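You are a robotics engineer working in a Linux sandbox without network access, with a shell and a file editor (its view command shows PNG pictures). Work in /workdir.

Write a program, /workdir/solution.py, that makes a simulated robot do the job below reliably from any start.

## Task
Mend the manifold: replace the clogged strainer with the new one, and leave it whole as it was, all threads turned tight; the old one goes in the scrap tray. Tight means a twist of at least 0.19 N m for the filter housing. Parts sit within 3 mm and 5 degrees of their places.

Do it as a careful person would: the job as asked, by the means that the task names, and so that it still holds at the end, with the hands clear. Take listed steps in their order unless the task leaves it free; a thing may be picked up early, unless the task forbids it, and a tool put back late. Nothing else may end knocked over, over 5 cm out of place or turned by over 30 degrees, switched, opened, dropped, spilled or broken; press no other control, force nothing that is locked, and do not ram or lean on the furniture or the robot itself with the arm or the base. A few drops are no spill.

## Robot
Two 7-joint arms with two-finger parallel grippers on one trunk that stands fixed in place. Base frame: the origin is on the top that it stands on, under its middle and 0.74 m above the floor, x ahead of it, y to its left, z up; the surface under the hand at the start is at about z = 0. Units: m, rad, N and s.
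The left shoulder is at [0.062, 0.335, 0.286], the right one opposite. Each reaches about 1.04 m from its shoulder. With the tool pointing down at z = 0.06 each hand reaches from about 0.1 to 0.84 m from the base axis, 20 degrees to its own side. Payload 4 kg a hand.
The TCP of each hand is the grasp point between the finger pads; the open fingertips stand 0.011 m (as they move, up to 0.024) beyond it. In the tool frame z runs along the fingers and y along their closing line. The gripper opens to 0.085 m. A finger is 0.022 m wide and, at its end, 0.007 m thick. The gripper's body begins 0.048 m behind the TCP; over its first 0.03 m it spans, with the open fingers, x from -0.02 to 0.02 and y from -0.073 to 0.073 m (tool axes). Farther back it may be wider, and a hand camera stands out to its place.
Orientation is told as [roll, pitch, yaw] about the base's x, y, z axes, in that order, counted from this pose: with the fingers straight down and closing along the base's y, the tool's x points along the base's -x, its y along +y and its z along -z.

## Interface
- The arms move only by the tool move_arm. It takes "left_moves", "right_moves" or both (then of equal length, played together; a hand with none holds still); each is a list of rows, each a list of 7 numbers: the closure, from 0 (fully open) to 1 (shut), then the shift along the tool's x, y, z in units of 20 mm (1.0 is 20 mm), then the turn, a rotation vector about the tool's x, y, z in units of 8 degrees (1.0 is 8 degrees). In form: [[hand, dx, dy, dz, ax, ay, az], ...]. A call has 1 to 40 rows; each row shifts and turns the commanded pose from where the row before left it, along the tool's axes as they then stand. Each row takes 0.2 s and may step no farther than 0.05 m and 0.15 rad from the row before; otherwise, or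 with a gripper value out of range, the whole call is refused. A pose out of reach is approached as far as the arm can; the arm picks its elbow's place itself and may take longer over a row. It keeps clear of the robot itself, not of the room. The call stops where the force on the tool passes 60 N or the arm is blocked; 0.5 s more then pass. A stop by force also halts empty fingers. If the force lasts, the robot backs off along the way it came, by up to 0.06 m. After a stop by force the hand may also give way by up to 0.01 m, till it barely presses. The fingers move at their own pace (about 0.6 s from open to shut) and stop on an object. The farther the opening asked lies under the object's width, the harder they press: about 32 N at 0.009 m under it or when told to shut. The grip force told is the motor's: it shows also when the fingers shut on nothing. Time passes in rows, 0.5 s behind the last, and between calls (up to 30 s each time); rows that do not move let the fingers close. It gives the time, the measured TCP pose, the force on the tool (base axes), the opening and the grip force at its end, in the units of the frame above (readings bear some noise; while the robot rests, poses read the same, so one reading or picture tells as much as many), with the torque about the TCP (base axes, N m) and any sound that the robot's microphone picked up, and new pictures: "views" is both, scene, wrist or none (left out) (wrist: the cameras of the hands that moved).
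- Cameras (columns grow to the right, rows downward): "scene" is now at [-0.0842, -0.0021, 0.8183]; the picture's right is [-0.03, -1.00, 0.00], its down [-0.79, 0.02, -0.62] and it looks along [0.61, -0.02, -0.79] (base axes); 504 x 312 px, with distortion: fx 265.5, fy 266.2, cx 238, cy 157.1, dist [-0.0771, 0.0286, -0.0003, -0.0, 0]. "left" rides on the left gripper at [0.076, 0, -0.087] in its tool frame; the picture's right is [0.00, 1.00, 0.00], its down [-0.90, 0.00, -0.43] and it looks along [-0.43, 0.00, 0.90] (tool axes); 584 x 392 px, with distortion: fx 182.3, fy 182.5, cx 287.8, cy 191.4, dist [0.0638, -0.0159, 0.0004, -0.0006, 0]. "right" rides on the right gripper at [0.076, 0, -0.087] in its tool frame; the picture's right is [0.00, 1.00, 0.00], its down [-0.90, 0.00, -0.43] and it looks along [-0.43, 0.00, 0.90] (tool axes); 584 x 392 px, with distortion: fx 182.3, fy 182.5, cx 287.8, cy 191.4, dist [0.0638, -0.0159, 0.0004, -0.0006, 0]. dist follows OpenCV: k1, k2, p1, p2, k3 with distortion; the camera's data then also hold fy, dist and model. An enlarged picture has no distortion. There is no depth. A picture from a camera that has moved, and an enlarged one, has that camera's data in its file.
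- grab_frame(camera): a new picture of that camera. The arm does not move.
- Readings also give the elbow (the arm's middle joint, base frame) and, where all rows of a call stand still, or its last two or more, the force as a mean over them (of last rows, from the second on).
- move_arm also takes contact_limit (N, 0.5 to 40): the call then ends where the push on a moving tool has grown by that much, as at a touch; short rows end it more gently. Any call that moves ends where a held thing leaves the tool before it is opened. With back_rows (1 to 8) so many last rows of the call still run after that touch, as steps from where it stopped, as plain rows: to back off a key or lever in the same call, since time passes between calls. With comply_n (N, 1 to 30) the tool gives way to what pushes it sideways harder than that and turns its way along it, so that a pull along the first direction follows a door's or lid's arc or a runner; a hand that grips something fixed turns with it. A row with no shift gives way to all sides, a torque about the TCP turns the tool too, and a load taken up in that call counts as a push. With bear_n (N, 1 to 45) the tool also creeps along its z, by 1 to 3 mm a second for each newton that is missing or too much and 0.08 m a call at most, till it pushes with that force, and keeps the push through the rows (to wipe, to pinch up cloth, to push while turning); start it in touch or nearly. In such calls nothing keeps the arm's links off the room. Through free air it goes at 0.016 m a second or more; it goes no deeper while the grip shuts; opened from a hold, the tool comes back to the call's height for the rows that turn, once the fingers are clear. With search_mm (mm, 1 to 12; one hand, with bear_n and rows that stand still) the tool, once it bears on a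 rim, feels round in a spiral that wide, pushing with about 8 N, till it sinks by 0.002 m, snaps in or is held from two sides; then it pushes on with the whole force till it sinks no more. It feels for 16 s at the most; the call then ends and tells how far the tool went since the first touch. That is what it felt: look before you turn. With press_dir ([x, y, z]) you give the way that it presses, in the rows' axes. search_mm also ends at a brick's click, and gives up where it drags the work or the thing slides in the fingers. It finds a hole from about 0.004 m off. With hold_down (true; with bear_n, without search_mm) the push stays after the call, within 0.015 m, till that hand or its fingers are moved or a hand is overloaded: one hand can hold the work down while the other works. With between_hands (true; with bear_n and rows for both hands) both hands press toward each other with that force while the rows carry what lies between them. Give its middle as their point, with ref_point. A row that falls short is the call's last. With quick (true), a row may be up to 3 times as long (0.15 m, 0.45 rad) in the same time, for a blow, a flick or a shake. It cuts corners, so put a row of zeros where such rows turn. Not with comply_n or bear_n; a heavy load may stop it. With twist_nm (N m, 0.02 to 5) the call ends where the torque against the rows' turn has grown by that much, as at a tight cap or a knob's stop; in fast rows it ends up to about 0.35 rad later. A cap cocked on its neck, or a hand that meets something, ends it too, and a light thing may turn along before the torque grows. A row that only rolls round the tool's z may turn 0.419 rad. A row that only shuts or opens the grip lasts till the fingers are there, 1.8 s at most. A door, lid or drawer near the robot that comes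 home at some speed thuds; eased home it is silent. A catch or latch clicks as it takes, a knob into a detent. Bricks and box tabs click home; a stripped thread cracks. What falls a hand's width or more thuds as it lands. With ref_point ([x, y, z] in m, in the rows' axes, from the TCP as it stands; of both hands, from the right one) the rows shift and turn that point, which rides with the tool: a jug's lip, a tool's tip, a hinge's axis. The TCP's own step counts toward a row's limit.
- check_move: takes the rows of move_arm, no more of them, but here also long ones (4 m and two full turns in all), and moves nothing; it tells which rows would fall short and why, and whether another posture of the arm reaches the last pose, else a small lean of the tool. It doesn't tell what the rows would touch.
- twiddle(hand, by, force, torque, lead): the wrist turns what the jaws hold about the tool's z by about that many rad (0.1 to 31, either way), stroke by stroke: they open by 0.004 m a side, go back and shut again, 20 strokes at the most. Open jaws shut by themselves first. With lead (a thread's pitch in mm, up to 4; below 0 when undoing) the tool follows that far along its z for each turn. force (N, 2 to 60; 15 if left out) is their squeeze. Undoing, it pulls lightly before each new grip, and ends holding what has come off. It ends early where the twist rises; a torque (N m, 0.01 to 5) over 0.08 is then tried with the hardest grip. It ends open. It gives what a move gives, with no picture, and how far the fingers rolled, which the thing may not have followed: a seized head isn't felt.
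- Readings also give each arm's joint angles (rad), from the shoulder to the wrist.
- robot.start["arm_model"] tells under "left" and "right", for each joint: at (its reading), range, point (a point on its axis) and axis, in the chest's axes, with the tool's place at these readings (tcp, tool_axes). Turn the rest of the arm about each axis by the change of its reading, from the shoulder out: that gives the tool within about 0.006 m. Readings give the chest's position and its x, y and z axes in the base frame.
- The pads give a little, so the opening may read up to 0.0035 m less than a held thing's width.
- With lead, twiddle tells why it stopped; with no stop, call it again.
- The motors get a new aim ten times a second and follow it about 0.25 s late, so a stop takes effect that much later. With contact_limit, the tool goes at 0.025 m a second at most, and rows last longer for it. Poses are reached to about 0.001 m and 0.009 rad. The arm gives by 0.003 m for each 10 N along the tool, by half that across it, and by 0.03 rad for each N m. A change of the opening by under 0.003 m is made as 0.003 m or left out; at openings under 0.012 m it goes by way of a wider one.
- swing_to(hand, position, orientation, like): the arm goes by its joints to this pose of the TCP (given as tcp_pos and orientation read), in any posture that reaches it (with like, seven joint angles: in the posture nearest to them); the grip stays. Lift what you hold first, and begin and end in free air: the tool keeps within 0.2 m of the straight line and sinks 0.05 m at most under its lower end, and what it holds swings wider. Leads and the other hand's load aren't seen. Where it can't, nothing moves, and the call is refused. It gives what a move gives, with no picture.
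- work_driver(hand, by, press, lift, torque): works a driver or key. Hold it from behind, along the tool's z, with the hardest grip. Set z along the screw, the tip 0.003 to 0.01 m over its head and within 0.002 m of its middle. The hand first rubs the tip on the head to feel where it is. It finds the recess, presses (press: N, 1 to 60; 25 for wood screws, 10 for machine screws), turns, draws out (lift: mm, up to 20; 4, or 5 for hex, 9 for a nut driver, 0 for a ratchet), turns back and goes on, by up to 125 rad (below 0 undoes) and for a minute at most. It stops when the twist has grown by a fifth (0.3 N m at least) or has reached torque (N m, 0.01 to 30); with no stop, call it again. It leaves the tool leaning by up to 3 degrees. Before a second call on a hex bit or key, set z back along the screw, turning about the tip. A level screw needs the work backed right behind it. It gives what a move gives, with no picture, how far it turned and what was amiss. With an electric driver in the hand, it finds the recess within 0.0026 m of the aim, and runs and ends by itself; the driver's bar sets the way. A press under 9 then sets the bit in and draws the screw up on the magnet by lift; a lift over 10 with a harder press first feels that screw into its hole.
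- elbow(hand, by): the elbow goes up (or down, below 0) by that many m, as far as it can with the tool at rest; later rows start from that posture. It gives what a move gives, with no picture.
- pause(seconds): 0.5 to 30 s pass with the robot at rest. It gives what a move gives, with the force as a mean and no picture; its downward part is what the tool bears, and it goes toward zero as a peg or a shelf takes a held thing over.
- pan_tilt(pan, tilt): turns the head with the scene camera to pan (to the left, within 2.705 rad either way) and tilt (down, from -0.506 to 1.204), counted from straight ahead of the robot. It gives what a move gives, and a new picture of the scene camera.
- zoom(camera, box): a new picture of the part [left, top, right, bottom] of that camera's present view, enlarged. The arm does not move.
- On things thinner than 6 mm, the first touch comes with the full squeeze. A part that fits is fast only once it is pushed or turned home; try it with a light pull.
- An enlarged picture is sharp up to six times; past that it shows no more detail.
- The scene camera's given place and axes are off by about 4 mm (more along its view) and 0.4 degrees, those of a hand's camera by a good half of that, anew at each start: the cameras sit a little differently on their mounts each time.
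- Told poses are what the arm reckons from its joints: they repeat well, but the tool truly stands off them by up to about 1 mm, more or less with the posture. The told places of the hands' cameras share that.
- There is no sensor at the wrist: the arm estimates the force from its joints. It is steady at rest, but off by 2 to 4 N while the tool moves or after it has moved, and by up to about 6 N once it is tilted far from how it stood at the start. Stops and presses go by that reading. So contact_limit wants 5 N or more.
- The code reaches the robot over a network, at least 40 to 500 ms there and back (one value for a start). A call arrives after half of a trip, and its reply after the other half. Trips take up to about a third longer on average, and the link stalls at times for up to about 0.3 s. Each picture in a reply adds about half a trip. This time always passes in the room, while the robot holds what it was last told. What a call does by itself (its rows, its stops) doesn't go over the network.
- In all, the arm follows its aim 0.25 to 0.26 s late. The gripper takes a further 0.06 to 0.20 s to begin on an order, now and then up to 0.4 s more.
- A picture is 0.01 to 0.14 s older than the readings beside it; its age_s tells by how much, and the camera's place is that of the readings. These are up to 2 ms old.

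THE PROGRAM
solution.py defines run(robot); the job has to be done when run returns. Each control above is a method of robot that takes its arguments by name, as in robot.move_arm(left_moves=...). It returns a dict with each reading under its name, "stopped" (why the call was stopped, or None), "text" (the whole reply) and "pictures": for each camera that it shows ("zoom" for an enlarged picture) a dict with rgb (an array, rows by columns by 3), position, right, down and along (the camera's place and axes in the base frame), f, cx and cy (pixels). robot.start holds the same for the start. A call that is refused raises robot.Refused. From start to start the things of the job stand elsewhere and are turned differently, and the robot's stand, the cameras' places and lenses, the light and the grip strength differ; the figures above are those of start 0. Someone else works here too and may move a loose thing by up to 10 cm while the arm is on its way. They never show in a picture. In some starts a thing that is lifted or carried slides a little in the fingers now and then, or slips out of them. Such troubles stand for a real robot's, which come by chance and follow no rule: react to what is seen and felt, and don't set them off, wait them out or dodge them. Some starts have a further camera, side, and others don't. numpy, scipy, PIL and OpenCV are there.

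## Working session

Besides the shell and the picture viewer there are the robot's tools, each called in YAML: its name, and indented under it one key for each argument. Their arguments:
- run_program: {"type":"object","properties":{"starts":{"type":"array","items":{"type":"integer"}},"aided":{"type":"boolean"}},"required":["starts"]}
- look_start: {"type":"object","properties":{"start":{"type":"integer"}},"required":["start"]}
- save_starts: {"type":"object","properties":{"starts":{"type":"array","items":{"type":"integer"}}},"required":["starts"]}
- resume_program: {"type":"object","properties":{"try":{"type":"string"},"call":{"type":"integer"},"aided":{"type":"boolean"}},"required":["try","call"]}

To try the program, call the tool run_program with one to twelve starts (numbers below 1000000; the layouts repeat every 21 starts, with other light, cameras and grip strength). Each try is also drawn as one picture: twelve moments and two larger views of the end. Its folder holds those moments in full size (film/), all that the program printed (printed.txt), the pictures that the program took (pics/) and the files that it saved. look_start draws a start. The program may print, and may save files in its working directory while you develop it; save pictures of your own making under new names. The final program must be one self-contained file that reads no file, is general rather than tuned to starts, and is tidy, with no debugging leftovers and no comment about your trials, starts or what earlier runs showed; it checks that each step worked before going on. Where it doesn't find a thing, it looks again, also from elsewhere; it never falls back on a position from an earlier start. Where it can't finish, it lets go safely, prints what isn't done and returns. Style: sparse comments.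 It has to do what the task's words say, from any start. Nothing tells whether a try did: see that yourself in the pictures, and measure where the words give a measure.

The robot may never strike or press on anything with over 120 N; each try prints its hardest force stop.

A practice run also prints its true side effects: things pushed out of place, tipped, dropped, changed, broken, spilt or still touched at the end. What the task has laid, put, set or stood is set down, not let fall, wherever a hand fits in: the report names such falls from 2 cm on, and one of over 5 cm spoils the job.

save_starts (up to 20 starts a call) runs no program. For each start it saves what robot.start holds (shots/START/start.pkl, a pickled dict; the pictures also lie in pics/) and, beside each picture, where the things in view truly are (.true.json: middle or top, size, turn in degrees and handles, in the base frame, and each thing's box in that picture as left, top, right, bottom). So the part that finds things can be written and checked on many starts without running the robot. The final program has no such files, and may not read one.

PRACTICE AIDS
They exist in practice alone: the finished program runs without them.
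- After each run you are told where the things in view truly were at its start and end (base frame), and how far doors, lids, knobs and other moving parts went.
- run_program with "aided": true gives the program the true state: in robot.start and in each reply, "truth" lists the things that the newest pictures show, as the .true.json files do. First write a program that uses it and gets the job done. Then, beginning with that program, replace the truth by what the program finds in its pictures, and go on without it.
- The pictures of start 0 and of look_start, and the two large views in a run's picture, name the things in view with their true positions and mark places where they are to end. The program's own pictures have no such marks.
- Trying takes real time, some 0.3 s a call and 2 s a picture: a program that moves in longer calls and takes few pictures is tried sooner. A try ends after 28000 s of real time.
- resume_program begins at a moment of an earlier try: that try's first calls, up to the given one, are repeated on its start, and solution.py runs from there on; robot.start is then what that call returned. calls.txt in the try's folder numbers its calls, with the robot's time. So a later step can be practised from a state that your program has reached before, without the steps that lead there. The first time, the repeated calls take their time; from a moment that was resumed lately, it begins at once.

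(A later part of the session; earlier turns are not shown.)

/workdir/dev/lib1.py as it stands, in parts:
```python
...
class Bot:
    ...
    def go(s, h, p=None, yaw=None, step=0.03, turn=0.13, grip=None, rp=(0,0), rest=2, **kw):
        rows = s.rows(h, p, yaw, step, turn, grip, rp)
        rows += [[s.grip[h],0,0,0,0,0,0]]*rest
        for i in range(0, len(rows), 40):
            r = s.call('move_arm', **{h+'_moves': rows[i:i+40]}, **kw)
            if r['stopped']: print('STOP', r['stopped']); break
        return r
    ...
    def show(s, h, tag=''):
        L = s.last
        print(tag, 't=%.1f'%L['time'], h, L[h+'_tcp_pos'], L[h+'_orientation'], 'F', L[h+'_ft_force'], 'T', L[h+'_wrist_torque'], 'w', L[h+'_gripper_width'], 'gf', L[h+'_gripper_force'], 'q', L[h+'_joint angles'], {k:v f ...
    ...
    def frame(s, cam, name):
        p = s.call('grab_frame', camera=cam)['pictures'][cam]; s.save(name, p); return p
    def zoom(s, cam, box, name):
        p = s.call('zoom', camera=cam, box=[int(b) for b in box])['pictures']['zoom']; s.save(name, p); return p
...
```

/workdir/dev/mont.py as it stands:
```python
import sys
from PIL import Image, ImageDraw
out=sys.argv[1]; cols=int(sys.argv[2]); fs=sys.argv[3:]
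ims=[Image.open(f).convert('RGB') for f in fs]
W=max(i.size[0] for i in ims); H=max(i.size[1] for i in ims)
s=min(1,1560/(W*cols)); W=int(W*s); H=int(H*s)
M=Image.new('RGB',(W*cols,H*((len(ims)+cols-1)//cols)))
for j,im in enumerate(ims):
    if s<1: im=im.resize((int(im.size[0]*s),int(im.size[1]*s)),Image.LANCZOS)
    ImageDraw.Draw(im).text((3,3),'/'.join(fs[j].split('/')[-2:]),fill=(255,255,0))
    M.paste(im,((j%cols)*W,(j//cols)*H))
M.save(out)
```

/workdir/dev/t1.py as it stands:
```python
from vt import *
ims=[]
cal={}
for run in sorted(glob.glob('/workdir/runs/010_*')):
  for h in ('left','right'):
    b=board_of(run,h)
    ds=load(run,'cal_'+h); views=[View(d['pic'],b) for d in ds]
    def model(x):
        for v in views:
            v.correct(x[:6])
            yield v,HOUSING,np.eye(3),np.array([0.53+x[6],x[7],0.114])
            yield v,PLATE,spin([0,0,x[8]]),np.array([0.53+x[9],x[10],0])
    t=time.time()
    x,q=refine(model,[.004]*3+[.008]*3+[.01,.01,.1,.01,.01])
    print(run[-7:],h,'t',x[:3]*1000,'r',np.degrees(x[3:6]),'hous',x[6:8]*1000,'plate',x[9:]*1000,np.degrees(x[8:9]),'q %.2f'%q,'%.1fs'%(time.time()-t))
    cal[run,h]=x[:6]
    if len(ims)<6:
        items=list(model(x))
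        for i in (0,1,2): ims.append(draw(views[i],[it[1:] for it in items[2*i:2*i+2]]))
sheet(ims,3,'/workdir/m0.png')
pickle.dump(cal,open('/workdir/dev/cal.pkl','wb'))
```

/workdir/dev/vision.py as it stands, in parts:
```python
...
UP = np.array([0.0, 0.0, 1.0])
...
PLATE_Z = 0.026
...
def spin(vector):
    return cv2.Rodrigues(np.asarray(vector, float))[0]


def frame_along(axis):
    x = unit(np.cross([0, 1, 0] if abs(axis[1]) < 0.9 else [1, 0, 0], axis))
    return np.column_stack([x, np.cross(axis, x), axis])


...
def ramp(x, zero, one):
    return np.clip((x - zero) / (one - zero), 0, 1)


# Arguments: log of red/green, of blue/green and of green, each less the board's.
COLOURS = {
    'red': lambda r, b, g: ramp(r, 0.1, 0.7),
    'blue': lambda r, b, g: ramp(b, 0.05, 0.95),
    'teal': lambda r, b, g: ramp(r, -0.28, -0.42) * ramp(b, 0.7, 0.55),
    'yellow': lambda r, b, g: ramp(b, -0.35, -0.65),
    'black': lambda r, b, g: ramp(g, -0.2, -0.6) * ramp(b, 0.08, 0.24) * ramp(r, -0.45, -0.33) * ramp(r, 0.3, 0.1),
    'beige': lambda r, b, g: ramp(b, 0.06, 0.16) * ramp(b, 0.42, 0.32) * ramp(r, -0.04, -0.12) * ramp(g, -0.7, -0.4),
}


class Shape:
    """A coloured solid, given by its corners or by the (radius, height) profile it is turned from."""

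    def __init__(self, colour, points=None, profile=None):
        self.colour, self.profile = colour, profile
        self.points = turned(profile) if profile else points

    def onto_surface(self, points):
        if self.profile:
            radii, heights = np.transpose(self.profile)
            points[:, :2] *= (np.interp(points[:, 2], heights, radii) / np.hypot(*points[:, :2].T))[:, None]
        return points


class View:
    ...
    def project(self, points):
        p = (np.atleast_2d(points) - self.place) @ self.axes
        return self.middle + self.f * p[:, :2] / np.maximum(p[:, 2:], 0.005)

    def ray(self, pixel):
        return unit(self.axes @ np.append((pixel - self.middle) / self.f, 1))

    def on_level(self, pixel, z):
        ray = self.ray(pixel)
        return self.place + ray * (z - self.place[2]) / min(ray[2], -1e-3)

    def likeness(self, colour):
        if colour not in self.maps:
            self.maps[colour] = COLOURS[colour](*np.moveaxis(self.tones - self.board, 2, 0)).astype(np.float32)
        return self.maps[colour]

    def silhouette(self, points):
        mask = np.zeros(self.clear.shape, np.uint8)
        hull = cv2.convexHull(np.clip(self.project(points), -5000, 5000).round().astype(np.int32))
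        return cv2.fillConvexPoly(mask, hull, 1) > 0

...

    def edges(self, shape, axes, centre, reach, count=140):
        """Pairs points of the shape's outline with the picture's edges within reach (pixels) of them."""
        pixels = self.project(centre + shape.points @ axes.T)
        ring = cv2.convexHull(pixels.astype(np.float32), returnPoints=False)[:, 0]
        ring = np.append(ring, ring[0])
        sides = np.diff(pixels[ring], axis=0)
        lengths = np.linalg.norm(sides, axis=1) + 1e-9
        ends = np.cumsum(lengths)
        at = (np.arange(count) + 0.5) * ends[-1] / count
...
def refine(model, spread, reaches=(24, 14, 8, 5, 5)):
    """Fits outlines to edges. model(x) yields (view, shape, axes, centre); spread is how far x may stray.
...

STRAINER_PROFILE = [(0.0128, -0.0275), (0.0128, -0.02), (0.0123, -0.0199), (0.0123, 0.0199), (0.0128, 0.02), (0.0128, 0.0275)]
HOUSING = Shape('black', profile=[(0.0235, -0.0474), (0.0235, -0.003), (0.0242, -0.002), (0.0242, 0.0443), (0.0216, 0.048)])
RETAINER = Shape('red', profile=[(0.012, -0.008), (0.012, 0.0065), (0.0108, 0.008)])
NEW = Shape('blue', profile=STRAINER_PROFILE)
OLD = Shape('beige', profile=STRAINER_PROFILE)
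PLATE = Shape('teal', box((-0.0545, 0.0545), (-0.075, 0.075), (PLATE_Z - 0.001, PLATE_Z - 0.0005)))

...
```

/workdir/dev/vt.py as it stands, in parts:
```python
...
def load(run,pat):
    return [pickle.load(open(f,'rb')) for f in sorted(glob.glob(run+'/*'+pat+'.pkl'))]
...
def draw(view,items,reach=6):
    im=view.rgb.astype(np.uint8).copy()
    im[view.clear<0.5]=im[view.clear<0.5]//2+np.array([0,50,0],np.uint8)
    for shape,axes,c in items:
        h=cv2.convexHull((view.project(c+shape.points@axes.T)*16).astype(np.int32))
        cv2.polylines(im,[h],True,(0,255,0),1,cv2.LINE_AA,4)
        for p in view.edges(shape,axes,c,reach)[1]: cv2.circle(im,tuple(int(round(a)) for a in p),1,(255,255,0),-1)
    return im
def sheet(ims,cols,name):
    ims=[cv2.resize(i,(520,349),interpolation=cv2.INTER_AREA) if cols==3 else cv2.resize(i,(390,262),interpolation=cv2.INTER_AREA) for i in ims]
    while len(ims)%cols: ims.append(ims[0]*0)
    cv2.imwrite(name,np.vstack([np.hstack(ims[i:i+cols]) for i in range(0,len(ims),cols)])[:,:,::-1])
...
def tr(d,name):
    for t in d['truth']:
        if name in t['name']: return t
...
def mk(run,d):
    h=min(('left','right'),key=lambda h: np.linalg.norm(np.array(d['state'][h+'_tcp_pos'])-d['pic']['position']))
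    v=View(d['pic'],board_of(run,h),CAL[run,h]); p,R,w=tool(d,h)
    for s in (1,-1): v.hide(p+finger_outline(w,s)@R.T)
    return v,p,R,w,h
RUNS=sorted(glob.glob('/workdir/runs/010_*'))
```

```bash
cd /workdir/dev && python - <<'EOF'
s=open('vision.py').read()
s=s.replace("[(0.0235, -0.0474),","[(0.0235, -0.0477),").replace("(0.0242, 0.0443), (0.0216, 0.048)","(0.0242, 0.044), (0.0214, 0.048)")
s=s.replace("(PLATE_Z - 0.001, PLATE_Z - 0.0005)","(PLATE_Z - 0.001, PLATE_Z - 0.0003)").replace("(0.012, 0.0065)","(0.012, 0.0064)")
a=s.index("STRAINER_PROFILE ="); b=s.index("HOUSING = Shape")
s=s[:a]+"STRAINER_PROFILE = [(0.0128, -0.0275), (0.0128, -0.019), (0.0124, -0.0189), (0.0124, 0.0189), (0.0128, 0.019), (0.0128, 0.0275)]\n"+s[b:]
s=s.replace('''    def edges(self''','''    def blobs(self, colour, area, z):
        """Patches of the colour that would cover about that area at height z, as (middle pixel, mask)."""
        mask = (self.likeness(colour) * self.clear > 0.62).astype(np.uint8)
        scale = self.f / abs(self.place[2] - z)
        kernel = cv2.getStructuringElement(cv2.MORPH_ELLIPSE, (2 * int(0.002 * scale) + 3,) * 2)
        mask = cv2.morphologyEx(cv2.morphologyEx(mask, cv2.MORPH_OPEN, kernel), cv2.MORPH_CLOSE, kernel)
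        found = []
        for contour in cv2.findContours(mask, cv2.RETR_EXTERNAL, cv2.CHAIN_APPROX_SIMPLE)[0]:
            patch = cv2.fillConvexPoly(np.zeros_like(mask), cv2.convexHull(contour), 1) > 0
            middle = np.mean(np.nonzero(patch), 1)[::-1]
            sight = self.on_level(middle, z) - self.place
            covered = patch.sum() * (sight @ self.axes[:, 2]) ** 3 / np.linalg.norm(sight) / self.f ** 2
            if 0.25 < covered / area < 3:
                found.append((abs(np.log(covered / area)), middle, patch))
        return [blob[1:] for blob in sorted(found, key=lambda blob: blob[0])]

    def edges(self''')
s+='''

def meeting_point(views, pixels):
    across = [np.eye(3) - np.outer(*[view.ray(pixel)] * 2) for view, pixel in zip(views, pixels)]
    return np.linalg.solve(sum(across), sum(a @ view.place for a, view in zip(across, views)))


def fit_pose(views, shape, centre, axis, shift, lean, reaches=(24, 14, 8, 5, 5)):
    """Refines a turned part's pose; shift and lean bound how far it may move and tilt."""
    axes = frame_along(axis)
    pose = lambda x: (axes @ spin([x[3], x[4], 0]), centre + x[:3])
    x, quality = refine(lambda x: [(view, shape, *pose(x)) for view in views], [*shift, lean, lean], reaches)
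    return pose(x)[1], pose(x)[0][:, 2], quality


def any_pose(views, patches, shape, centre):
    """Tries the part's outline in all attitudes against its patches and refines the best ones."""
    def overlap(axis):
        masks = [view.silhouette(centre + shape.points @ frame_along(axis).T) & (view.clear > 0) for view in views]
        return sum((m & p).sum() / (m | p).sum() for m, p in zip(masks, patches))

    attitudes = [spin(UP * heading) @ [np.sin(lean), 0, np.cos(lean)]
                 for lean in (0.4, 0.8, 1.2) for heading in np.arange(0, 6.2, 0.52)]
    level = [spin(UP * heading) @ [1, 0, 0] for heading in np.arange(0, 3.1, 0.17)]
    guesses = [UP] + sorted(level, key=overlap)[-2:] + sorted(attitudes, key=overlap)[-2:]
    fits = [fit_pose(views, shape, centre, axis * way, [0.01] * 3, 0.3, (36, 20, 12, 8, 5, 5))
            for axis in guesses for way in (1, -1)]
    return max(fits, key=lambda fit: fit[2])
'''
open('vision.py','w').write(s)
EOF
python t1.py >/dev/null; cat > t9.py <<'EOF'
from vt import *
P={'housing':(HOUSING,.0042),'retainer':(RETAINER,.0005),'clogged':(OLD,.0013),'new':(NEW,.0013)}
ims=[]
for run in RUNS:
  for name,(shape,area) in P.items():
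    ds=load(run,'lie_'+name)
    if len(ds)<2: continue
    t=tr(ds[1],name); c=np.array(t['centre'])
    s=''
    for pat in ('over_','overz_'):
        v=mk(run,load(run,pat+name)[0])[0]
        cands=[v.on_level(m,.035) for m,_ in v.blobs(shape.colour,area,.035)]
        cands=[p for p in cands if .27<p[0]<.72 and abs(p[1])<.42]
        s+=' %s%s'%(pat,np.array([np.linalg.norm((p-c)[:2])*1000 for p in cands]).round())
    vs=[mk(run,d)[0] for d in ds]; t0=time.time()
    bl=[v.blobs(shape.colour,area,c[2]) for v in vs]
    if not all(bl): print(run[-7:],name,s,'NO BLOB',[len(b) for b in bl]); ims+=[draw(v,[]) for v,b in zip(vs,bl) if not b]; continue
    bl=[min(b,key=lambda b:np.linalg.norm(b[0]-v.project(c)[0])) for b,v in zip(bl,vs)]
    c0=meeting_point(vs,[b[0] for b in bl])
    cc,ax,q=any_pose(vs,[b[1] for b in bl],shape,c0)
    print(run[-7:],name,s,'tri',((c0-c)*1000).round(),'fit',((cc-c)*1000).round(1),'tilt %.1f (%d) head %.0f (%d) q %.2f %.1fs'%(np.degrees(np.arccos(ax[2])),t['tilt'],np.degrees(np.arctan2(ax[1],ax[0])),t['yaw'],q,time.time()-t0))
    if q<.75: ims+=[draw(v,[(shape,frame_along(ax),cc)]) for v in vs]
sheet(ims[:16],4,'/workdir/m0.png')
EOF
python t9.py
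```

```text
start12 housing  over_[] overz_[] tri [ 1. -2. 34.] fit [ 1.8  0.4 49.2] tilt 175.0 (0) head 145 (-140) q 0.38 0.6s
start12 retainer  over_[] overz_[1.] tri [ 2.  1. -0.] fit [ 1.6  1.  -2.1] tilt 90.7 (90) head -178 (92) q 0.84 0.5s
start12 clogged  over_[ 89. 142.] overz_[151.   2.  87. 119. 253.] tri [-0.  1.  5.] fit [ 1.   0.9 -0.1] tilt 91.0 (90) head 90 (180) q 0.83 0.7s
start12 new  over_[] overz_[3.] tri [ 1.  1. -1.] fit [ 1.5  0.8 -1.8] tilt 90.7 (90) head -180 (-90) q 1.04 0.6s
start13 housing  over_[] overz_[14. 17.] tri [ -0.  -5. -18.] fit [-0.6  0.8 -0.1] tilt 89.4 (90) head -172 (98) q 0.72 0.8s
start13 retainer  over_[] overz_[1.] tri [-0.  1.  1.] fit [-0.2  0.4 -0.9] tilt 88.8 (90) head -139 (132) q 0.97 0.6s
start13 clogged  over_[] overz_[151. 184.   3.] tri [-2.  0.  6.] fit [-0.2 -0.1 -0.1] tilt 90.8 (90) head 90 (-179) q 0.88 0.7s
start13 new  over_[] overz_[0.] tri [-1.  2.  3.] fit [ 1.2  0.8 -1.7] tilt 89.0 (90) head 131 (-139) q 1.00 0.7s
start14 housing  over_[] overz_[] tri [-2. -1.  4.] fit [ 1.2 -1.3 -1.2] tilt 88.5 (90) head -88 (1) q 0.65 0.7s
start14 retainer  over_[] overz_[] NO BLOB [1, 0]
start14 clogged  over_[] overz_[141.   6. 255. 119.] tri [-1.  2. 14.] fit [ 0.2 -0.3 -0.3] tilt 179.2 (0) head 69 (91) q 0.80 0.7s
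start14 new  over_[] overz_[28.] tri [-0.  1. 12.] fit [ 1.  -0.7 -1.1] tilt 179.6 (0) head 77 (-168) q 0.66 0.8s
start16 housing  over_[] overz_[5.] tri [ 7. -3. -6.] fit [ 1.2 -0.1 -1.1] tilt 90.3 (90) head 70 (159) q 0.63 0.8s
start16 retainer  over_[] overz_[] NO BLOB [1, 0]
start16 new  over_[] overz_[1.] tri [0. 0. 5.] fit [ 1.7  0.  -1.6] tilt 90.3 (90) head -97 (173) q 0.94 0.7s
start18 housing  over_[] overz_[13. 18.] tri [  3.  -6. -19.] fit [ 1.7  0.6 -1.5] tilt 85.3 (90) head -155 (-64) q 0.60 0.7s
start18 retainer  over_[] overz_[] NO BLOB [1, 0]
start18 clogged  over_[100.] overz_[156.   2. 151. 123.] tri [-1.  1.  5.] fit [-0.1  0.2 -0.4] tilt 91.2 (90) head -89 (-180) q 0.90 0.6s
start18 new  over_[] overz_[1.] tri [-1.  0.  7.] fit [ 1.2  0.3 -1.2] tilt 90.0 (90) head -80 (-170) q 0.94 0.7s
_start4 housing  over_[] overz_[12. 16.] tri [  3.  -7. -19.] fit [1.1 0.5 0.1] tilt 88.2 (90) head -155 (115) q 0.65 0.8s
_start4 retainer  over_[] overz_[] NO BLOB [1, 0]
_start4 clogged  over_[] overz_[  1. 151. 206. 164.] tri [-0.  1.  4.] fit [ 1.9  0.3 -0.8] tilt 88.7 (90) head 170 (-100) q 0.81 0.6s
_start4 new  over_[] overz_[3.] tri [-2. -1.  7.] fit [-0.2 -1.3  0.5] tilt 89.1 (90) head 91 (-179) q 0.84 0.7s
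_start5 housing  over_[] overz_[13. 18.] tri [  5.  -5. -17.] fit [ 0.4 -0.3  0.2] tilt 89.0 (90) head -162 (-73) q 0.64 0.7s
_start5 retainer  over_[] overz_[] NO BLOB [1, 0]
_start5 clogged  over_[87.] overz_[148.   2. 203. 258. 100. 119.] tri [-1.  1.  6.] fit [ 0.7 -0.1 -0.7] tilt 89.9 (90) head 95 (5) q 0.91 0.7s
_start5 new  over_[] overz_[2.] tri [-1.  1.  8.] fit [ 0.9  0.6 -0.7] tilt 89.6 (90) head -84 (-174) q 0.96 0.6s
_start9 housing  over_[] overz_[] tri [-1. -4. 34.] fit [ 0.5  0.5 -0.7] tilt 0.1 (0) head 129 (-138) q 0.74 0.7s
_start9 retainer  over_[] overz_[2.] tri [1. 1. 0.] fit [ 1.2  0.5 -0.8] tilt 90.0 (90) head 180 (90) q 0.98 0.6s
_start9 clogged  over_[] overz_[  2. 235. 128. 152. 102. 138.] tri [-1.  2.  2.] fit [ 0.9  0.2 -2.3] tilt 91.5 (90) head 168 (78) q 0.60 0.6s
_start9 new  over_[] overz_[2.] tri [-2.  1.  6.] fit [ 0.1  0.8 -2.6] tilt 90.0 (90) head 89 (179) q 0.74 0.7s
```

View /workdir/m0.png

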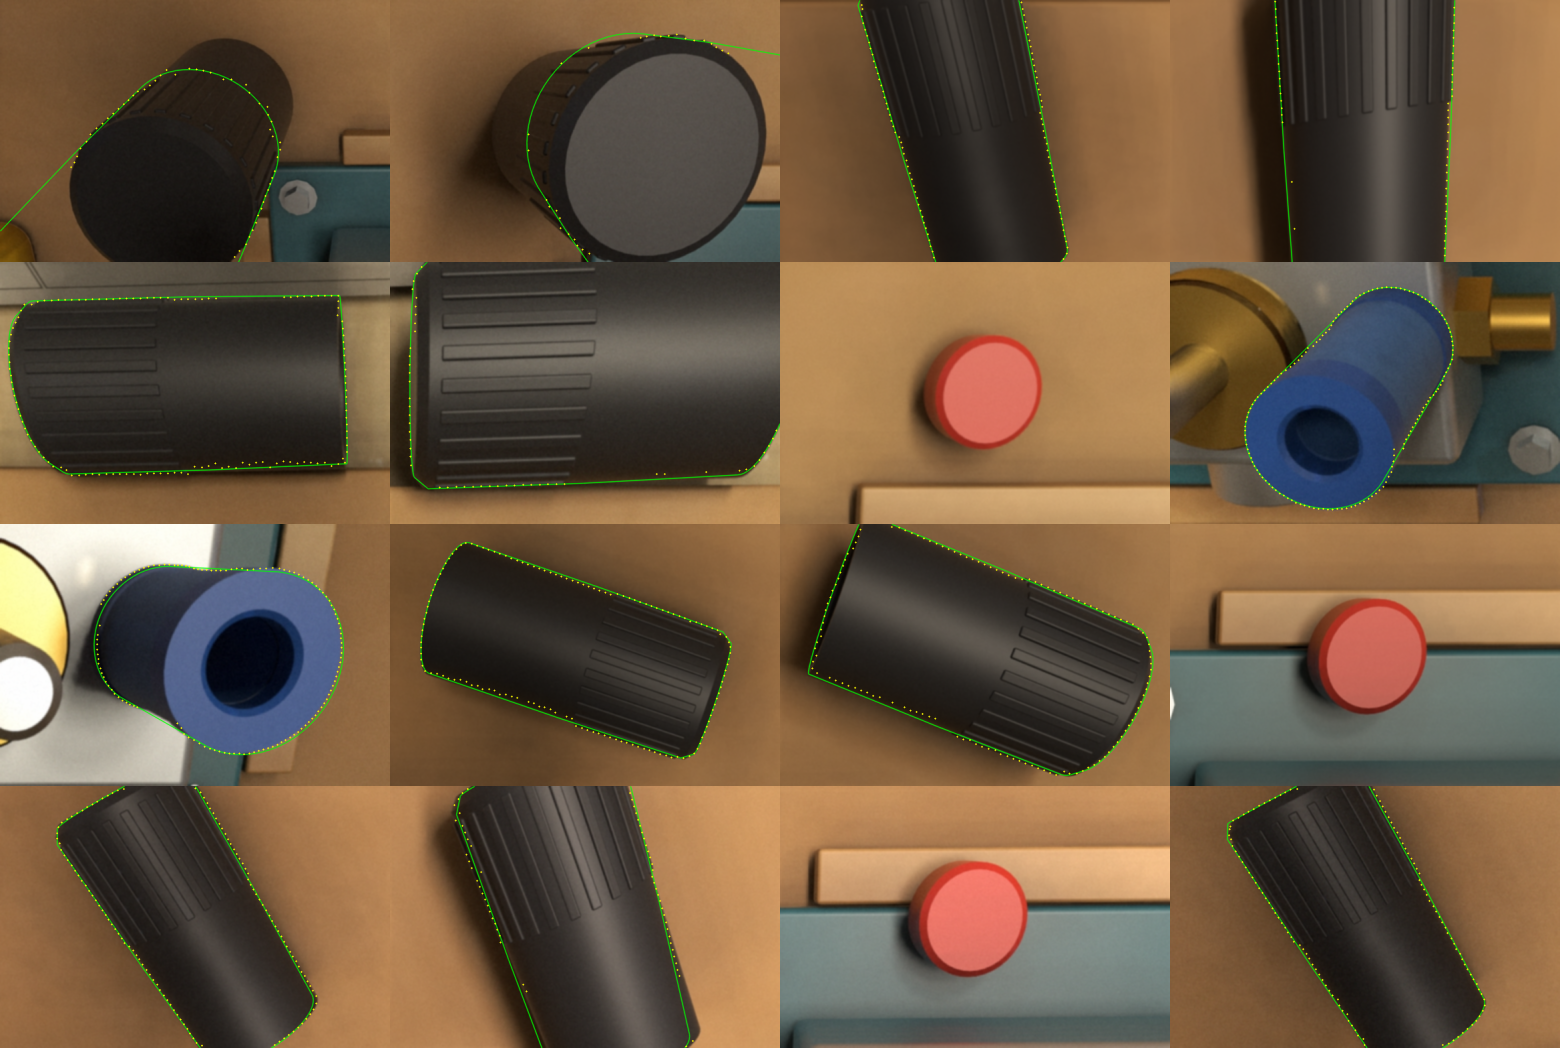

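```bash
cd /workdir/dev && python - <<'EOF'
s=open('vision.py').read()
a=s.index("COLOURS = {"); b=s.index("class Shape")
s=s[:a]+'''COLOURS = {
    'red': lambda r, b, g: ramp(r + 0.7 * b, 0.05, 0.6) * ramp(r, -0.05, 0.1),
    'blue': lambda r, b, g: ramp(b, 0.05, 0.95),
    'teal': lambda r, b, g: ramp(r, -0.28, -0.42) * ramp(b, 0.7, 0.55),
    'yellow': lambda r, b, g: ramp(b, -0.35, -0.65),
    'black': lambda r, b, g: (ramp(g, 0.2, -0.3) * ramp(b, -0.1, 0.22) * ramp(b, 0.7, 0.55)
                              * ramp(r, -0.45, -0.33) * ramp(r, 0.3, 0.1)),
    'beige': lambda r, b, g: ramp(b, 0.02, 0.18) * ramp(b, 0.42, 0.32) * ramp(r, -0.02, -0.12) * ramp(g, -0.8, -0.4),
}


'''+s[b:]
s=s.replace('''        scale = self.f / abs(self.place[2] - z)
        kernel = cv2.getStructuringElement(cv2.MORPH_ELLIPSE, (2 * int(0.002 * scale) + 3,) * 2)
        mask = cv2.morphologyEx(cv2.morphologyEx(mask, cv2.MORPH_OPEN, kernel), cv2.MORPH_CLOSE, kernel)
''','''        width = np.sqrt(area) * self.f / abs(self.place[2] - z)
        for step, share in ((cv2.MORPH_OPEN, 0.06), (cv2.MORPH_CLOSE, 0.12), (cv2.MORPH_OPEN, 0.2)):
            kernel = cv2.getStructuringElement(cv2.MORPH_ELLIPSE, (2 * int(share * width) + 1,) * 2)
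            mask = cv2.morphologyEx(mask, step, kernel)
''')
open('vision.py','w').write(s)
EOF
cat > t10.py <<'EOF'
from vt import *
ims=[]
for run in (RUNS[0],RUNS[2],RUNS[7]):
    v=mk(run,load(run,'overz_new')[0])[0]; v2=mk(run,load(run,'overz_housing')[0])[0]
    for v in (v2,v):
        ims.append(v.rgb.astype(np.uint8))
        m=np.zeros_like(v.rgb)
        for c,col in (('red',(255,0,0)),('blue',(0,0,255)),('black',(0,200,0)),('beige',(255,255,255))):
            m+=(v.likeness(c)>.62)[...,None]*np.array(col)
        ims.append(m.clip(0,255).astype(np.uint8))
sheet(ims,4,'/workdir/m1.png')
EOF
python t10.py; python t9.py | cut -c1-200
```

```text
start12 housing  over_[] overz_[7.] tri [-1.  2. 40.] fit [ 0.8  0.4 35.7] tilt 178.4 (0) head 127 (-140) q 0.33 0.9s
start12 retainer  over_[] overz_[1.] tri [ 2.  1. -0.] fit [ 1.6  1.  -2.1] tilt 90.5 (90) head -178 (92) q 0.83 0.6s
start12 clogged  over_[87.] overz_[  2.  89. 164. 131. 253.] tri [-0.  1.  6.] fit [ 1.   0.9 -0.1] tilt 89.0 (90) head -90 (180) q 0.83 0.8s
start12 new  over_[] overz_[3.] tri [ 1.  1. -2.] fit [ 1.5  0.8 -1.8] tilt 90.6 (90) head -180 (-90) q 1.05 0.6s
start13 housing  over_[] overz_[7.] tri [-2.  1.  2.] fit [0.3 0.8 0.1] tilt 89.5 (90) head -172 (98) q 0.66 0.8s
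start13 retainer  over_[] overz_[1.] tri [-0.  1.  0.] fit [-0.2  0.3 -0.7] tilt 88.5 (90) head -139 (132) q 0.99 0.6s
start13 clogged  over_[] overz_[185.   3. 155.] tri [-2.  1.  7.] fit [-0.2 -0.1 -0.2] tilt 90.8 (90) head 90 (-179) q 0.88 0.8s
start13 new  over_[] overz_[0.] tri [-1.  2.  3.] fit [ 1.1  0.8 -1.6] tilt 91.0 (90) head -49 (-139) q 1.00 0.8s
start14 housing  over_[] overz_[] tri [-3. -2.  3.] fit [ 2.3 -1.  -0.7] tilt 86.3 (90) head -89 (1) q 0.58 0.8s
start14 retainer  over_[] overz_[3.] tri [-0. -0.  2.] fit [ 0.4 -0.7 -0.1] tilt 0.1 (0) head 60 (90) q 0.98 0.6s
start14 clogged  over_[] overz_[143.   6. 256.] tri [-1.  2. 14.] fit [ 0.  -0.4 -0.4] tilt 0.5 (0) head -52 (91) q 0.77 0.8s
start14 new  over_[] overz_[29.] tri [-0.  1. 14.] fit [ 0.9 -0.8 -1.3] tilt 179.4 (0) head 60 (-168) q 0.72 0.9s
start16 housing  over_[] overz_[5.] tri [-2. -0.  9.] fit [ 1.2 -0.1 -0.8] tilt 90.6 (90) head 70 (159) q 0.74 0.9s
start16 retainer  over_[] overz_[1.] tri [1. 1. 2.] fit [ 1.5  0.1 -0.6] tilt 0.1 (0) head -65 (90) q 0.94 0.7s
start16 new  over_[] overz_[1.] tri [-0.  0.  7.] fit [ 1.7  0.  -1.6] tilt 89.7 (90) head 83 (173) q 0.94 0.7s
start18 housing  over_[] overz_[299.   6.] tri [-1. -0.  1.] fit [ 1.1  0.7 -0.4] tilt 90.4 (90) head -153 (-64) q 0.73 0.8s
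start18 retainer  over_[] overz_[0.] tri [0. 1. 2.] fit [ 0.5 -0.1 -0.4] tilt 0.6 (0) head 131 (90) q 0.75 0.6s
start18 clogged  over_[103.] overz_[  2. 162. 104.] tri [-2.  1.  6.] fit [-0.2  0.2 -0.4] tilt 91.2 (90) head -89 (-180) q 0.90 0.7s
start18 new  over_[] overz_[1.] tri [-1.  0. 10.] fit [ 1.2  0.3 -1.2] tilt 90.0 (90) head -80 (-170) q 0.94 0.7s
_start4 housing  over_[] overz_[5.] tri [-2.  0.  3.] fit [1.  0.5 0.4] tilt 89.3 (90) head -155 (115) q 0.69 0.9s
_start4 retainer  over_[] overz_[2.] tri [1. 2. 2.] fit [ 1.1  1.2 -2.6] tilt 179.2 (0) head 172 (87) q 0.96 0.7s
_start4 clogged  over_[] overz_[  1. 151. 102.] tri [-0.  1.  4.] fit [ 1.9  0.3 -0.7] tilt 91.3 (90) head -10 (-100) q 0.81 0.7s
_start4 new  over_[] overz_[3.] tri [-2. -1.  9.] fit [-0.2 -1.3  0.5] tilt 89.1 (90) head 91 (-179) q 0.84 0.8s
_start5 housing  over_[] overz_[  7. 306.] tri [1. 0. 4.] fit [ 0.6 -0.5 -0.1] tilt 90.0 (90) head -162 (-73) q 0.70 0.7s
_start5 retainer  over_[] overz_[0.] tri [0. 0. 2.] fit [ 0.5 -0.2 -0.7] tilt 0.5 (0) head 73 (90) q 0.96 0.6s
_start5 clogged  over_[89.] overz_[147.   2. 260.] tri [-1.  1.  7.] fit [ 0.7 -0.1 -0.7] tilt 89.9 (90) head 95 (5) q 0.91 0.7s
_start5 new  over_[] overz_[2.] tri [-1.  1. 10.] fit [ 0.9  0.6 -0.7] tilt 89.6 (90) head -84 (-174) q 0.96 0.7s
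_start9 housing  over_[446.] overz_[  4. 378.] tri [ 8.  0. 14.] fit [ 0.3  0.4 -0.3] tilt 0.2 (0) head -24 (-138) q 0.79 0.9s
_start9 retainer  over_[] overz_[2.] tri [1. 1. 0.] fit [ 1.2  0.5 -0.8] tilt 89.9 (90) head 180 (90) q 0.99 0.5s
_start9 clogged  over_[125. 193.] overz_[  2. 233. 128. 153.] tri [-0.  2.  2.] fit [ 0.9  0.2 -2.2] tilt 91.4 (90) head 168 (78) q 0.68 0.7s
_start9 new  over_[] overz_[2.] tri [-2.  1.  8.] fit [ 0.1  0.8 -2.6] tilt 90.0 (90) head 89 (179) q 0.74 0.7s
```

View /workdir/m1.png

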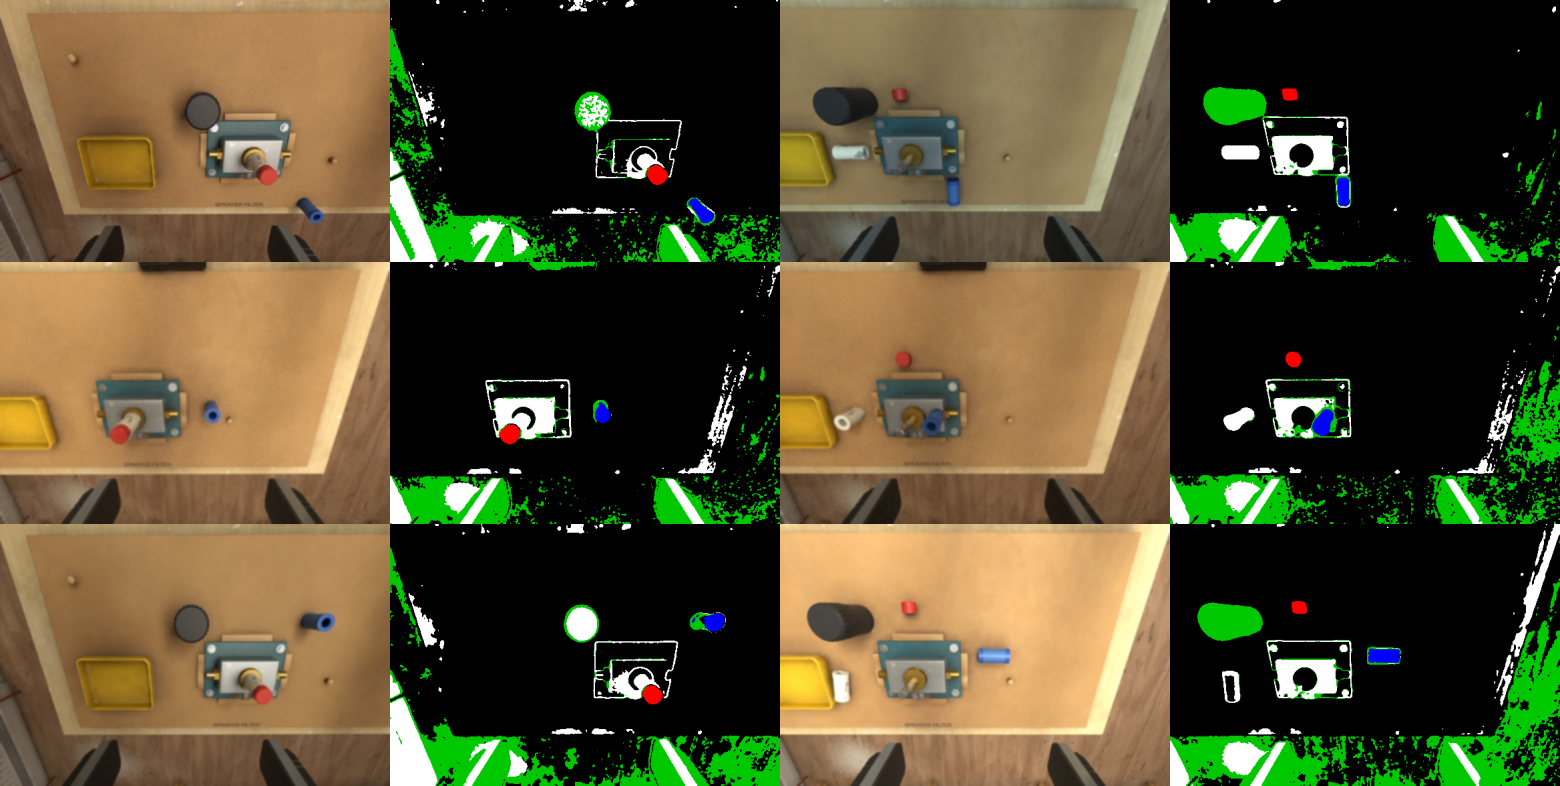

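```bash
cd /workdir && cat dev/lib1.py > solution.py && cat >> solution.py <<'EOF'
def run(robot):
    b=Bot(robot)
    b.go('left',[0.47,0.3,0.3],0); b.go('right',[0.47,-0.3,0.3],0)
    first=True
    for h,sg in (('right',-1),('left',1)):
        b.go(h,[0.42,sg*0.1,0.21],sg*np.pi/2)
        b.show(h)
        for x,y in ((0.38,0.0),(0.38,0.1),(0.38,0.2),(0.45,0.15),(0.56,0.15),(0.45,0.25),(0.58,0.25)):
            out=[]
            for yaw in (30,60,90,120,150):
                s=''
                for pitch in (55,-35):
                    rows=b.rows(h,[x,sg*y,0.045],sg*np.radians(yaw),step=0.045,turn=0.14,rp=(0,np.radians(pitch)))
                    r=robot.check_move(**{h+'_moves':rows})
                    bad='short' in r['text'] and 'no row' not in r['text'].lower()
                    if first or (bad and b.n<2): print({k:v for k,v in r.items() if k!='pictures'}); first=False; b.n+=bad
                    s+='-' if bad else 'o'
                out.append(s)
            print(h,x,y,out)
        b.go(h,[0.47,sg*0.3,0.3],0)
    h='right'
    b.go(h,[0.40,-0.1,0.21],-np.pi/2)
    for pitch in (55,-35):
        b.go(h,[0.40,-0.1,0.07],None,rp=(0,np.radians(pitch)),turn=0.1); b.show(h,'tilt'); print(b.last['right_elbow']); b.frame('scene','tilt%d'%pitch)
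    b.go(h,[0.40,-0.1,0.21],None)
    z=robot.zoom(camera='right',box=[0,0,584,392])['pictures']['zoom']; print({k:v for k,v in z.items() if k!='rgb'},z['rgb'].shape)
EOF
python -c "
import json,glob,pickle
for s in range(20):
    d=pickle.load(open(f'shots/{s}/start.pkl','rb')); print(s,d['left_tcp_pos'],d['right_tcp_pos'],d['left_orientation'][2],d['right_orientation'][2],end=' ')
    for f in glob.glob(f'shots/{s}/pics/*scene*.true.json')+glob.glob(f'shots/{s}/*scene*.true.json'):
        j=json.load(open(f)); j=j if isinstance(j,list) else j.get('things',j)
        print([(t['centre'],t['size'],t['yaw']) for t in j if t['name']=='leaflet'],end='')
    print()
"
```

```text
0 [0.3644, 0.0932, 0.3726] [0.4303, -0.1617, 0.3216] 0.002 0.0 [([0.183, -0.012, 0.133], [0.42, 0.193, 0.265], 94.0)]
1 [0.4349, 0.1479, 0.3498] [0.3555, -0.1236, 0.3755] -0.002 0.002 [([0.183, -0.018, 0.133], [0.42, 0.193, 0.265], 88.0)]
2 [0.3547, 0.125, 0.4002] [0.3457, -0.1472, 0.411] 0.0 0.002 [([0.178, -0.016, 0.133], [0.42, 0.193, 0.265], 87.0)]
3 [0.4827, 0.2491, 0.3141] [0.4328, -0.1555, 0.3072] 0.0 0.0 [([0.168, 0.047, 0.133], [0.42, 0.193, 0.265], 92.0)]
4 [0.3432, 0.1519, 0.4066] [0.4293, -0.1663, 0.3251] -0.002 -0.002 [([0.188, 0.006, 0.133], [0.42, 0.193, 0.265], 86.0)]
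5 [0.4177, 0.1926, 0.3901] [0.416, -0.196, 0.338] 0.002 0.002 [([0.177, 0.002, 0.133], [0.42, 0.193, 0.265], 90.0)]
6 [0.4173, 0.1925, 0.3789] [0.4204, -0.1864, 0.3568] 0.0 0.0 [([0.196, 0.016, 0.133], [0.42, 0.193, 0.265], 91.0)]
7 [0.3545, 0.1255, 0.371] [0.4136, -0.201, 0.342] 0.0 0.0 [([0.189, 0.035, 0.133], [0.42, 0.193, 0.265], 85.0)]
8 [0.3329, 0.1758, 0.4061] [0.3422, -0.1565, 0.3955] 0.002 0.0 [([0.163, -0.008, 0.133], [0.42, 0.193, 0.265], 91.0)]
9 [0.4298, 0.1622, 0.3683] [0.4173, -0.1942, 0.3557] 0.002 0.002 [([0.198, 0.046, 0.133], [0.42, 0.193, 0.265], 90.0)]
10 [0.3593, 0.112, 0.4045] [0.4919, -0.2312, 0.3157] 0.0 0.0 [([0.169, 0.039, 0.133], [0.42, 0.193, 0.265], 92.0)]
11 [0.3383, 0.1627, 0.3934] [0.472, -0.2709, 0.315] -0.002 -0.002 [([0.186, -0.045, 0.133], [0.42, 0.193, 0.265], 86.0)]
12 [0.361, 0.1057, 0.3853] [0.4155, -0.1965, 0.3762] 0.0 0.0 [([0.182, 0.019, 0.133], [0.42, 0.193, 0.265], 87.0)]
13 [0.4292, 0.1657, 0.3609] [0.4784, -0.2574, 0.3143] 0.002 0.0 [([0.164, 0.05, 0.133], [0.42, 0.193, 0.265], 90.0)]
14 [0.3388, 0.1639, 0.4103] [0.3484, -0.1416, 0.405] 0.0 0.0 [([0.176, -0.045, 0.133], [0.42, 0.193, 0.265], 91.0)]
15 [0.3495, 0.1394, 0.409] [0.355, -0.124, 0.3861] 0.0 0.0 [([0.195, 0.049, 0.133], [0.42, 0.193, 0.265], 90.0)]
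16 [0.438, 0.1411, 0.3475] [0.3477, -0.1435, 0.3852] -0.002 0.0 [([0.2, 0.027, 0.133], [0.42, 0.193, 0.265], 90.0)]
17 [0.4391, 0.1369, 0.3109] [0.4091, -0.2092, 0.3892] 0.002 0.002 [([0.18, 0.007, 0.133], [0.42, 0.193, 0.265], 95.0)]
18 [0.4804, 0.2544, 0.3258] [0.4316, -0.1588, 0.3569] 0.002 0.0 [([0.179, -0.051, 0.133], [0.42, 0.193, 0.265], 95.0)]
19 [0.354, 0.1262, 0.4066] [0.4239, -0.1789, 0.3176] 0.002 0.0 [([0.156, 0.05, 0.133], [0.42, 0.193, 0.265], 90.0)]
```

run_program:
  starts: [0]
  aided: true

```text
start 0: the program ran to its end; ended at 94 s after 153 calls; force stops 0; side effects: none; picture: runs/011_start0/film.png
truly, at the start (base frame, m): new strainer middle [0.444, 0.085, 0.046], turned -51.0 degrees; filter housing middle [0.53, 0.0, 0.114], turned 90.0 degrees; manifold scrap top [0.55, -0.24, 0.022], turned 90.0 degrees; scrap tray middle [0.55, -0.24, 0.033], turned 90.0 degrees; sprayer manifold middle [0.53, 0.0, 0.082], turned 90.0 degrees; leaflet middle [0.183, -0.012, 0.133], turned 94.0 degrees; sprayer filter board middle [0.49, 0.0, 0.016], turned 90.0 degrees
truly, at the end (base frame, m): new strainer middle [0.444, 0.085, 0.046], turned -51.0 degrees; filter housing middle [0.53, 0.0, 0.114], turned 90.0 degrees; manifold scrap top [0.55, -0.24, 0.022], turned 90.0 degrees; sprayer manifold middle [0.53, 0.0, 0.082], turned 90.0 degrees; sprayer filter board middle [0.49, 0.0, 0.016], turned 90.0 degrees; leaflet middle [0.183, -0.012, 0.133], turned 94.0 degrees; scrap tray middle [0.55, -0.24, 0.033], turned 90.0 degrees
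 and 0.035 rad; another posture of the arm reaches the last pose)', 'truth': [{'name': 'new strainer', 'centre': [0.444, 0.085, 0.046], 'size': [0.026, 0.026, 0.055], 'yaw': -51.0, 'tilt': 0, 'foot_top_z': [0.018, 0.073]}, {'name': 'filter housing', 'centre': [0.53, 0.0, 0.114], 'size': [0.048, 0.048, 0.096], 'yaw': 90.0, 'tilt': 0, 'foot_top_z': [0.066, 0.162]}, {'name': 'manifold scrap', 'top': [0.55, -0.24, 0.022], 'size': [0.124, 0.094], 'yaw': 90.0}, {'name': 'sprayer manifold', 'centre': [0.53, 0.0, 0.082], 'size': [0.15, 0.11, 0.128], 'yaw': 90.0, 'tilt': 0, 'foot_top_z': [0.018, 0.146]}, {'name': 'sprayer filter board', 'centre': [0.49, 0.0, 0.016], 'size': [0.7, 0.34, 0.032], 'yaw': 90.0, 'tilt': 0, 'foot_top_z': [0.0, 0.032]}, {'name': 'scrap tray', 'centre': [0.55, -0.24, 0.033], 'size': [0.13, 0.1, 0.03], 'yaw': 90.0, 'tilt': 0, 'foot_top_z': [0.018, 0.048]}, {'name': 'leaflet', 'centre': [0.183, -0.012, 0.133], 'size': [0.42, 0.193, 0.265], 'yaw': 94.0, 'tilt': 0, 'foot_top_z': [0.0, 0.265]}]}
right 0.38 0.0 ['oo', 'oo', 'oo', '-o', '-o']
right 0.38 0.1 ['oo', 'oo', 'oo', '-o', '-o']
right 0.38 0.2 ['oo', 'oo', 'oo', '-o', '-o']
right 0.45 0.15 ['oo', 'oo', 'oo', 'oo', '-o']
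right 0.56 0.15 ['oo', 'oo', 'oo', 'oo', 'oo']
right 0.45 0.25 ['oo', 'oo', 'oo', 'oo', '-o']
right 0.58 0.25 ['-o', 'oo', 'oo', 'oo', 'oo']
 t=45.5 left [0.4189, 0.1003, 0.2104] [0.0, 0.0, 1.562] F [0.8, 0.4, -0.9] T [0.16, 0.16, -0.22] w 0.0852 gf 0.1 q [0.569, 0.375, 0.003, 1.719, -0.002, 1.047, 1.014] {}
left 0.38 0.0 ['oo', 'oo', 'oo', 'oo', '-o']
left 0.38 0.1 ['oo', 'oo', 'oo', '-o', '-o']
left 0.38 0.2 ['oo', 'oo', 'oo', '-o', '-o']
left 0.45 0.15 ['oo', 'oo', 'oo', 'oo', '-o']
left 0.56 0.15 ['oo', 'oo', 'oo', 'oo', 'oo']
left 0.45 0.25 ['oo', 'oo', 'oo', 'oo', '-o']
left 0.58 0.25 ['-o', 'oo', 'oo', 'oo', 'oo']
tilt t=85.5 right [0.4011, -0.0995, 0.0702] [0.011, 0.965, -1.564] F [-4.9, -1.1, 0.8] T [-0.31, -0.64, -0.59] w 0.0852 gf 0.1 q [-0.742, 1.234, -1.009, 2.189, -0.14, 0.171, 1.866] {}
[0.346, -0.6029, 0.4299]
tilt t=90.7 right [0.3993, -0.0995, 0.0702] [-0.007, -0.607, -1.559] F [0.3, -0.3, 3.4] T [0.28, 0.27, -0.07] w 0.0852 gf 0.0 q [1.012, 0.871, 0.234, 1.552, 0.241, 1.203, 0.621] {}
[0.2361, -0.0591, 0.5562]
{'position': array([ 0.3982, -0.0224,  0.2961]), 'right': array([0.9999, 0.0087, 0.0073]), 'down': array([ 0.0047, -0.9004,  0.4351]), 'along': array([ 0.0103, -0.435 , -0.9004]), 'f': 185.5, 'cx': 284.8, 'cy': 190.7, 'age_s': 0.023} (391, 584, 3)
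```

```bash
cd /workdir && sed "s/'truth'.*//" runs/011_start0/printed.txt | head -5 | cut -c1-900; python dev/mont.py m0.png 2 runs/011_start0/tilt55.png runs/011_start0/tilt-35.png runs/011_start0/film/*{10,11}*; ls runs/011_start0/film; python -c "
import pickle
d=pickle.load(open('shots/0/start.pkl','rb'))
for j in d['arm_model']['right']['joints'] if 'joints' in d['arm_model']['right'] else [d['arm_model']['right']]: print(j)"
```

```text
 t=9.2 right [0.4202, -0.0996, 0.2105] [-0.004, -0.003, -1.569] F [-0.9, 0.4, 0.6] T [-0.08, -0.24, -0.05] w 0.0852 gf 0.0 q [0.272, 0.419, -0.414, 1.698, 0.188, 1.07, 0.826] {}
{'stopped': None, 'text': 'every row is in reach', 'every row is in reach': '', 
{'stopped': None, 'text': 'right hand would fall short: row 8 (row 8: joint 4 at its end (1 is at the shoulder); short by 0.009 m and 0.052 rad; no clear posture reaches the last pose from here; it does with the tool turned by [0.07, 0.122, 0.209] rad about the base axes)', 'right hand would fall short': 'row 8 (row 8: joint 4 at its end (1 is at the shoulder); short by 0.009 m and 0.052 rad; no clear posture reaches the last pose from here; it does with the tool turned by [0.07, 0.122, 0.209] rad about the base axes)', 
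{'stopped': None, 'text': 'right hand would fall short: row 9, 10, 11 (row 9: joint 4 at its end (1 is at the shoulder); short by 0.006 m and 0.035 rad; another posture of the arm reaches the last pose)', 'right hand would fall short': 'row 9, 10, 11 (row 9: joint 4 at its end (1 is at the shoulder); short by 0.006 m and 0.035 rad; another posture of the arm reaches the last pose)', 
right 0.38 0.0 ['oo', 'oo', 'oo', '-o', '-o']
00_0s.png
01_10s.png
02_16s.png
03_26s.png
04_37s.png
05_46s.png
06_56s.png
07_61s.png
08_72s.png
09_86s.png
10_86s.png
11_94s.png
{'at': [-0.1398, 0.32638, -0.77807, 1.51774, 0.23021, 1.39155, 2.48919], 'range': [[-3.05433, 3.05433], [-2.19911, 2.19911], [-3.05433, 3.05433], [0.03491, 2.53073], [-3.05433, 3.05433], [-2.04204, 2.04204], [-3.05433, 3.05433]], 'point': [[0.06, -0.33, -0.1283], [0.0593, -0.3353, 0.0], [0.1252, -0.351, 0.1993], [0.1884, -0.3553, 0.4], [0.3478, -0.2256, 0.3644], [0.4305, -0.1622, 0.3456], [0.4304, -0.1619, 0.1781]], 'axis': [[0.0, 0.0, 1.0], [0.1393, 0.9903, 0.0], [-0.3175, 0.0447, -0.9472], [-0.5591, 0.798, 0.2251], [-0.7817, -0.5978, 0.1778], [-0.6075, 0.7944, 0.0004], [-0.0001, -0.0006, 1.0]], 'slides': [False, False, False, False, False, False, False], 'tcp': [0.4304, -0.1618, 0.0361], 'tool_axes': [[-1.0, -0.0005, -0.0001], [-0.0005, 1.0, 0.0006], [0.0001, 0.0006, -1.0]]}
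```

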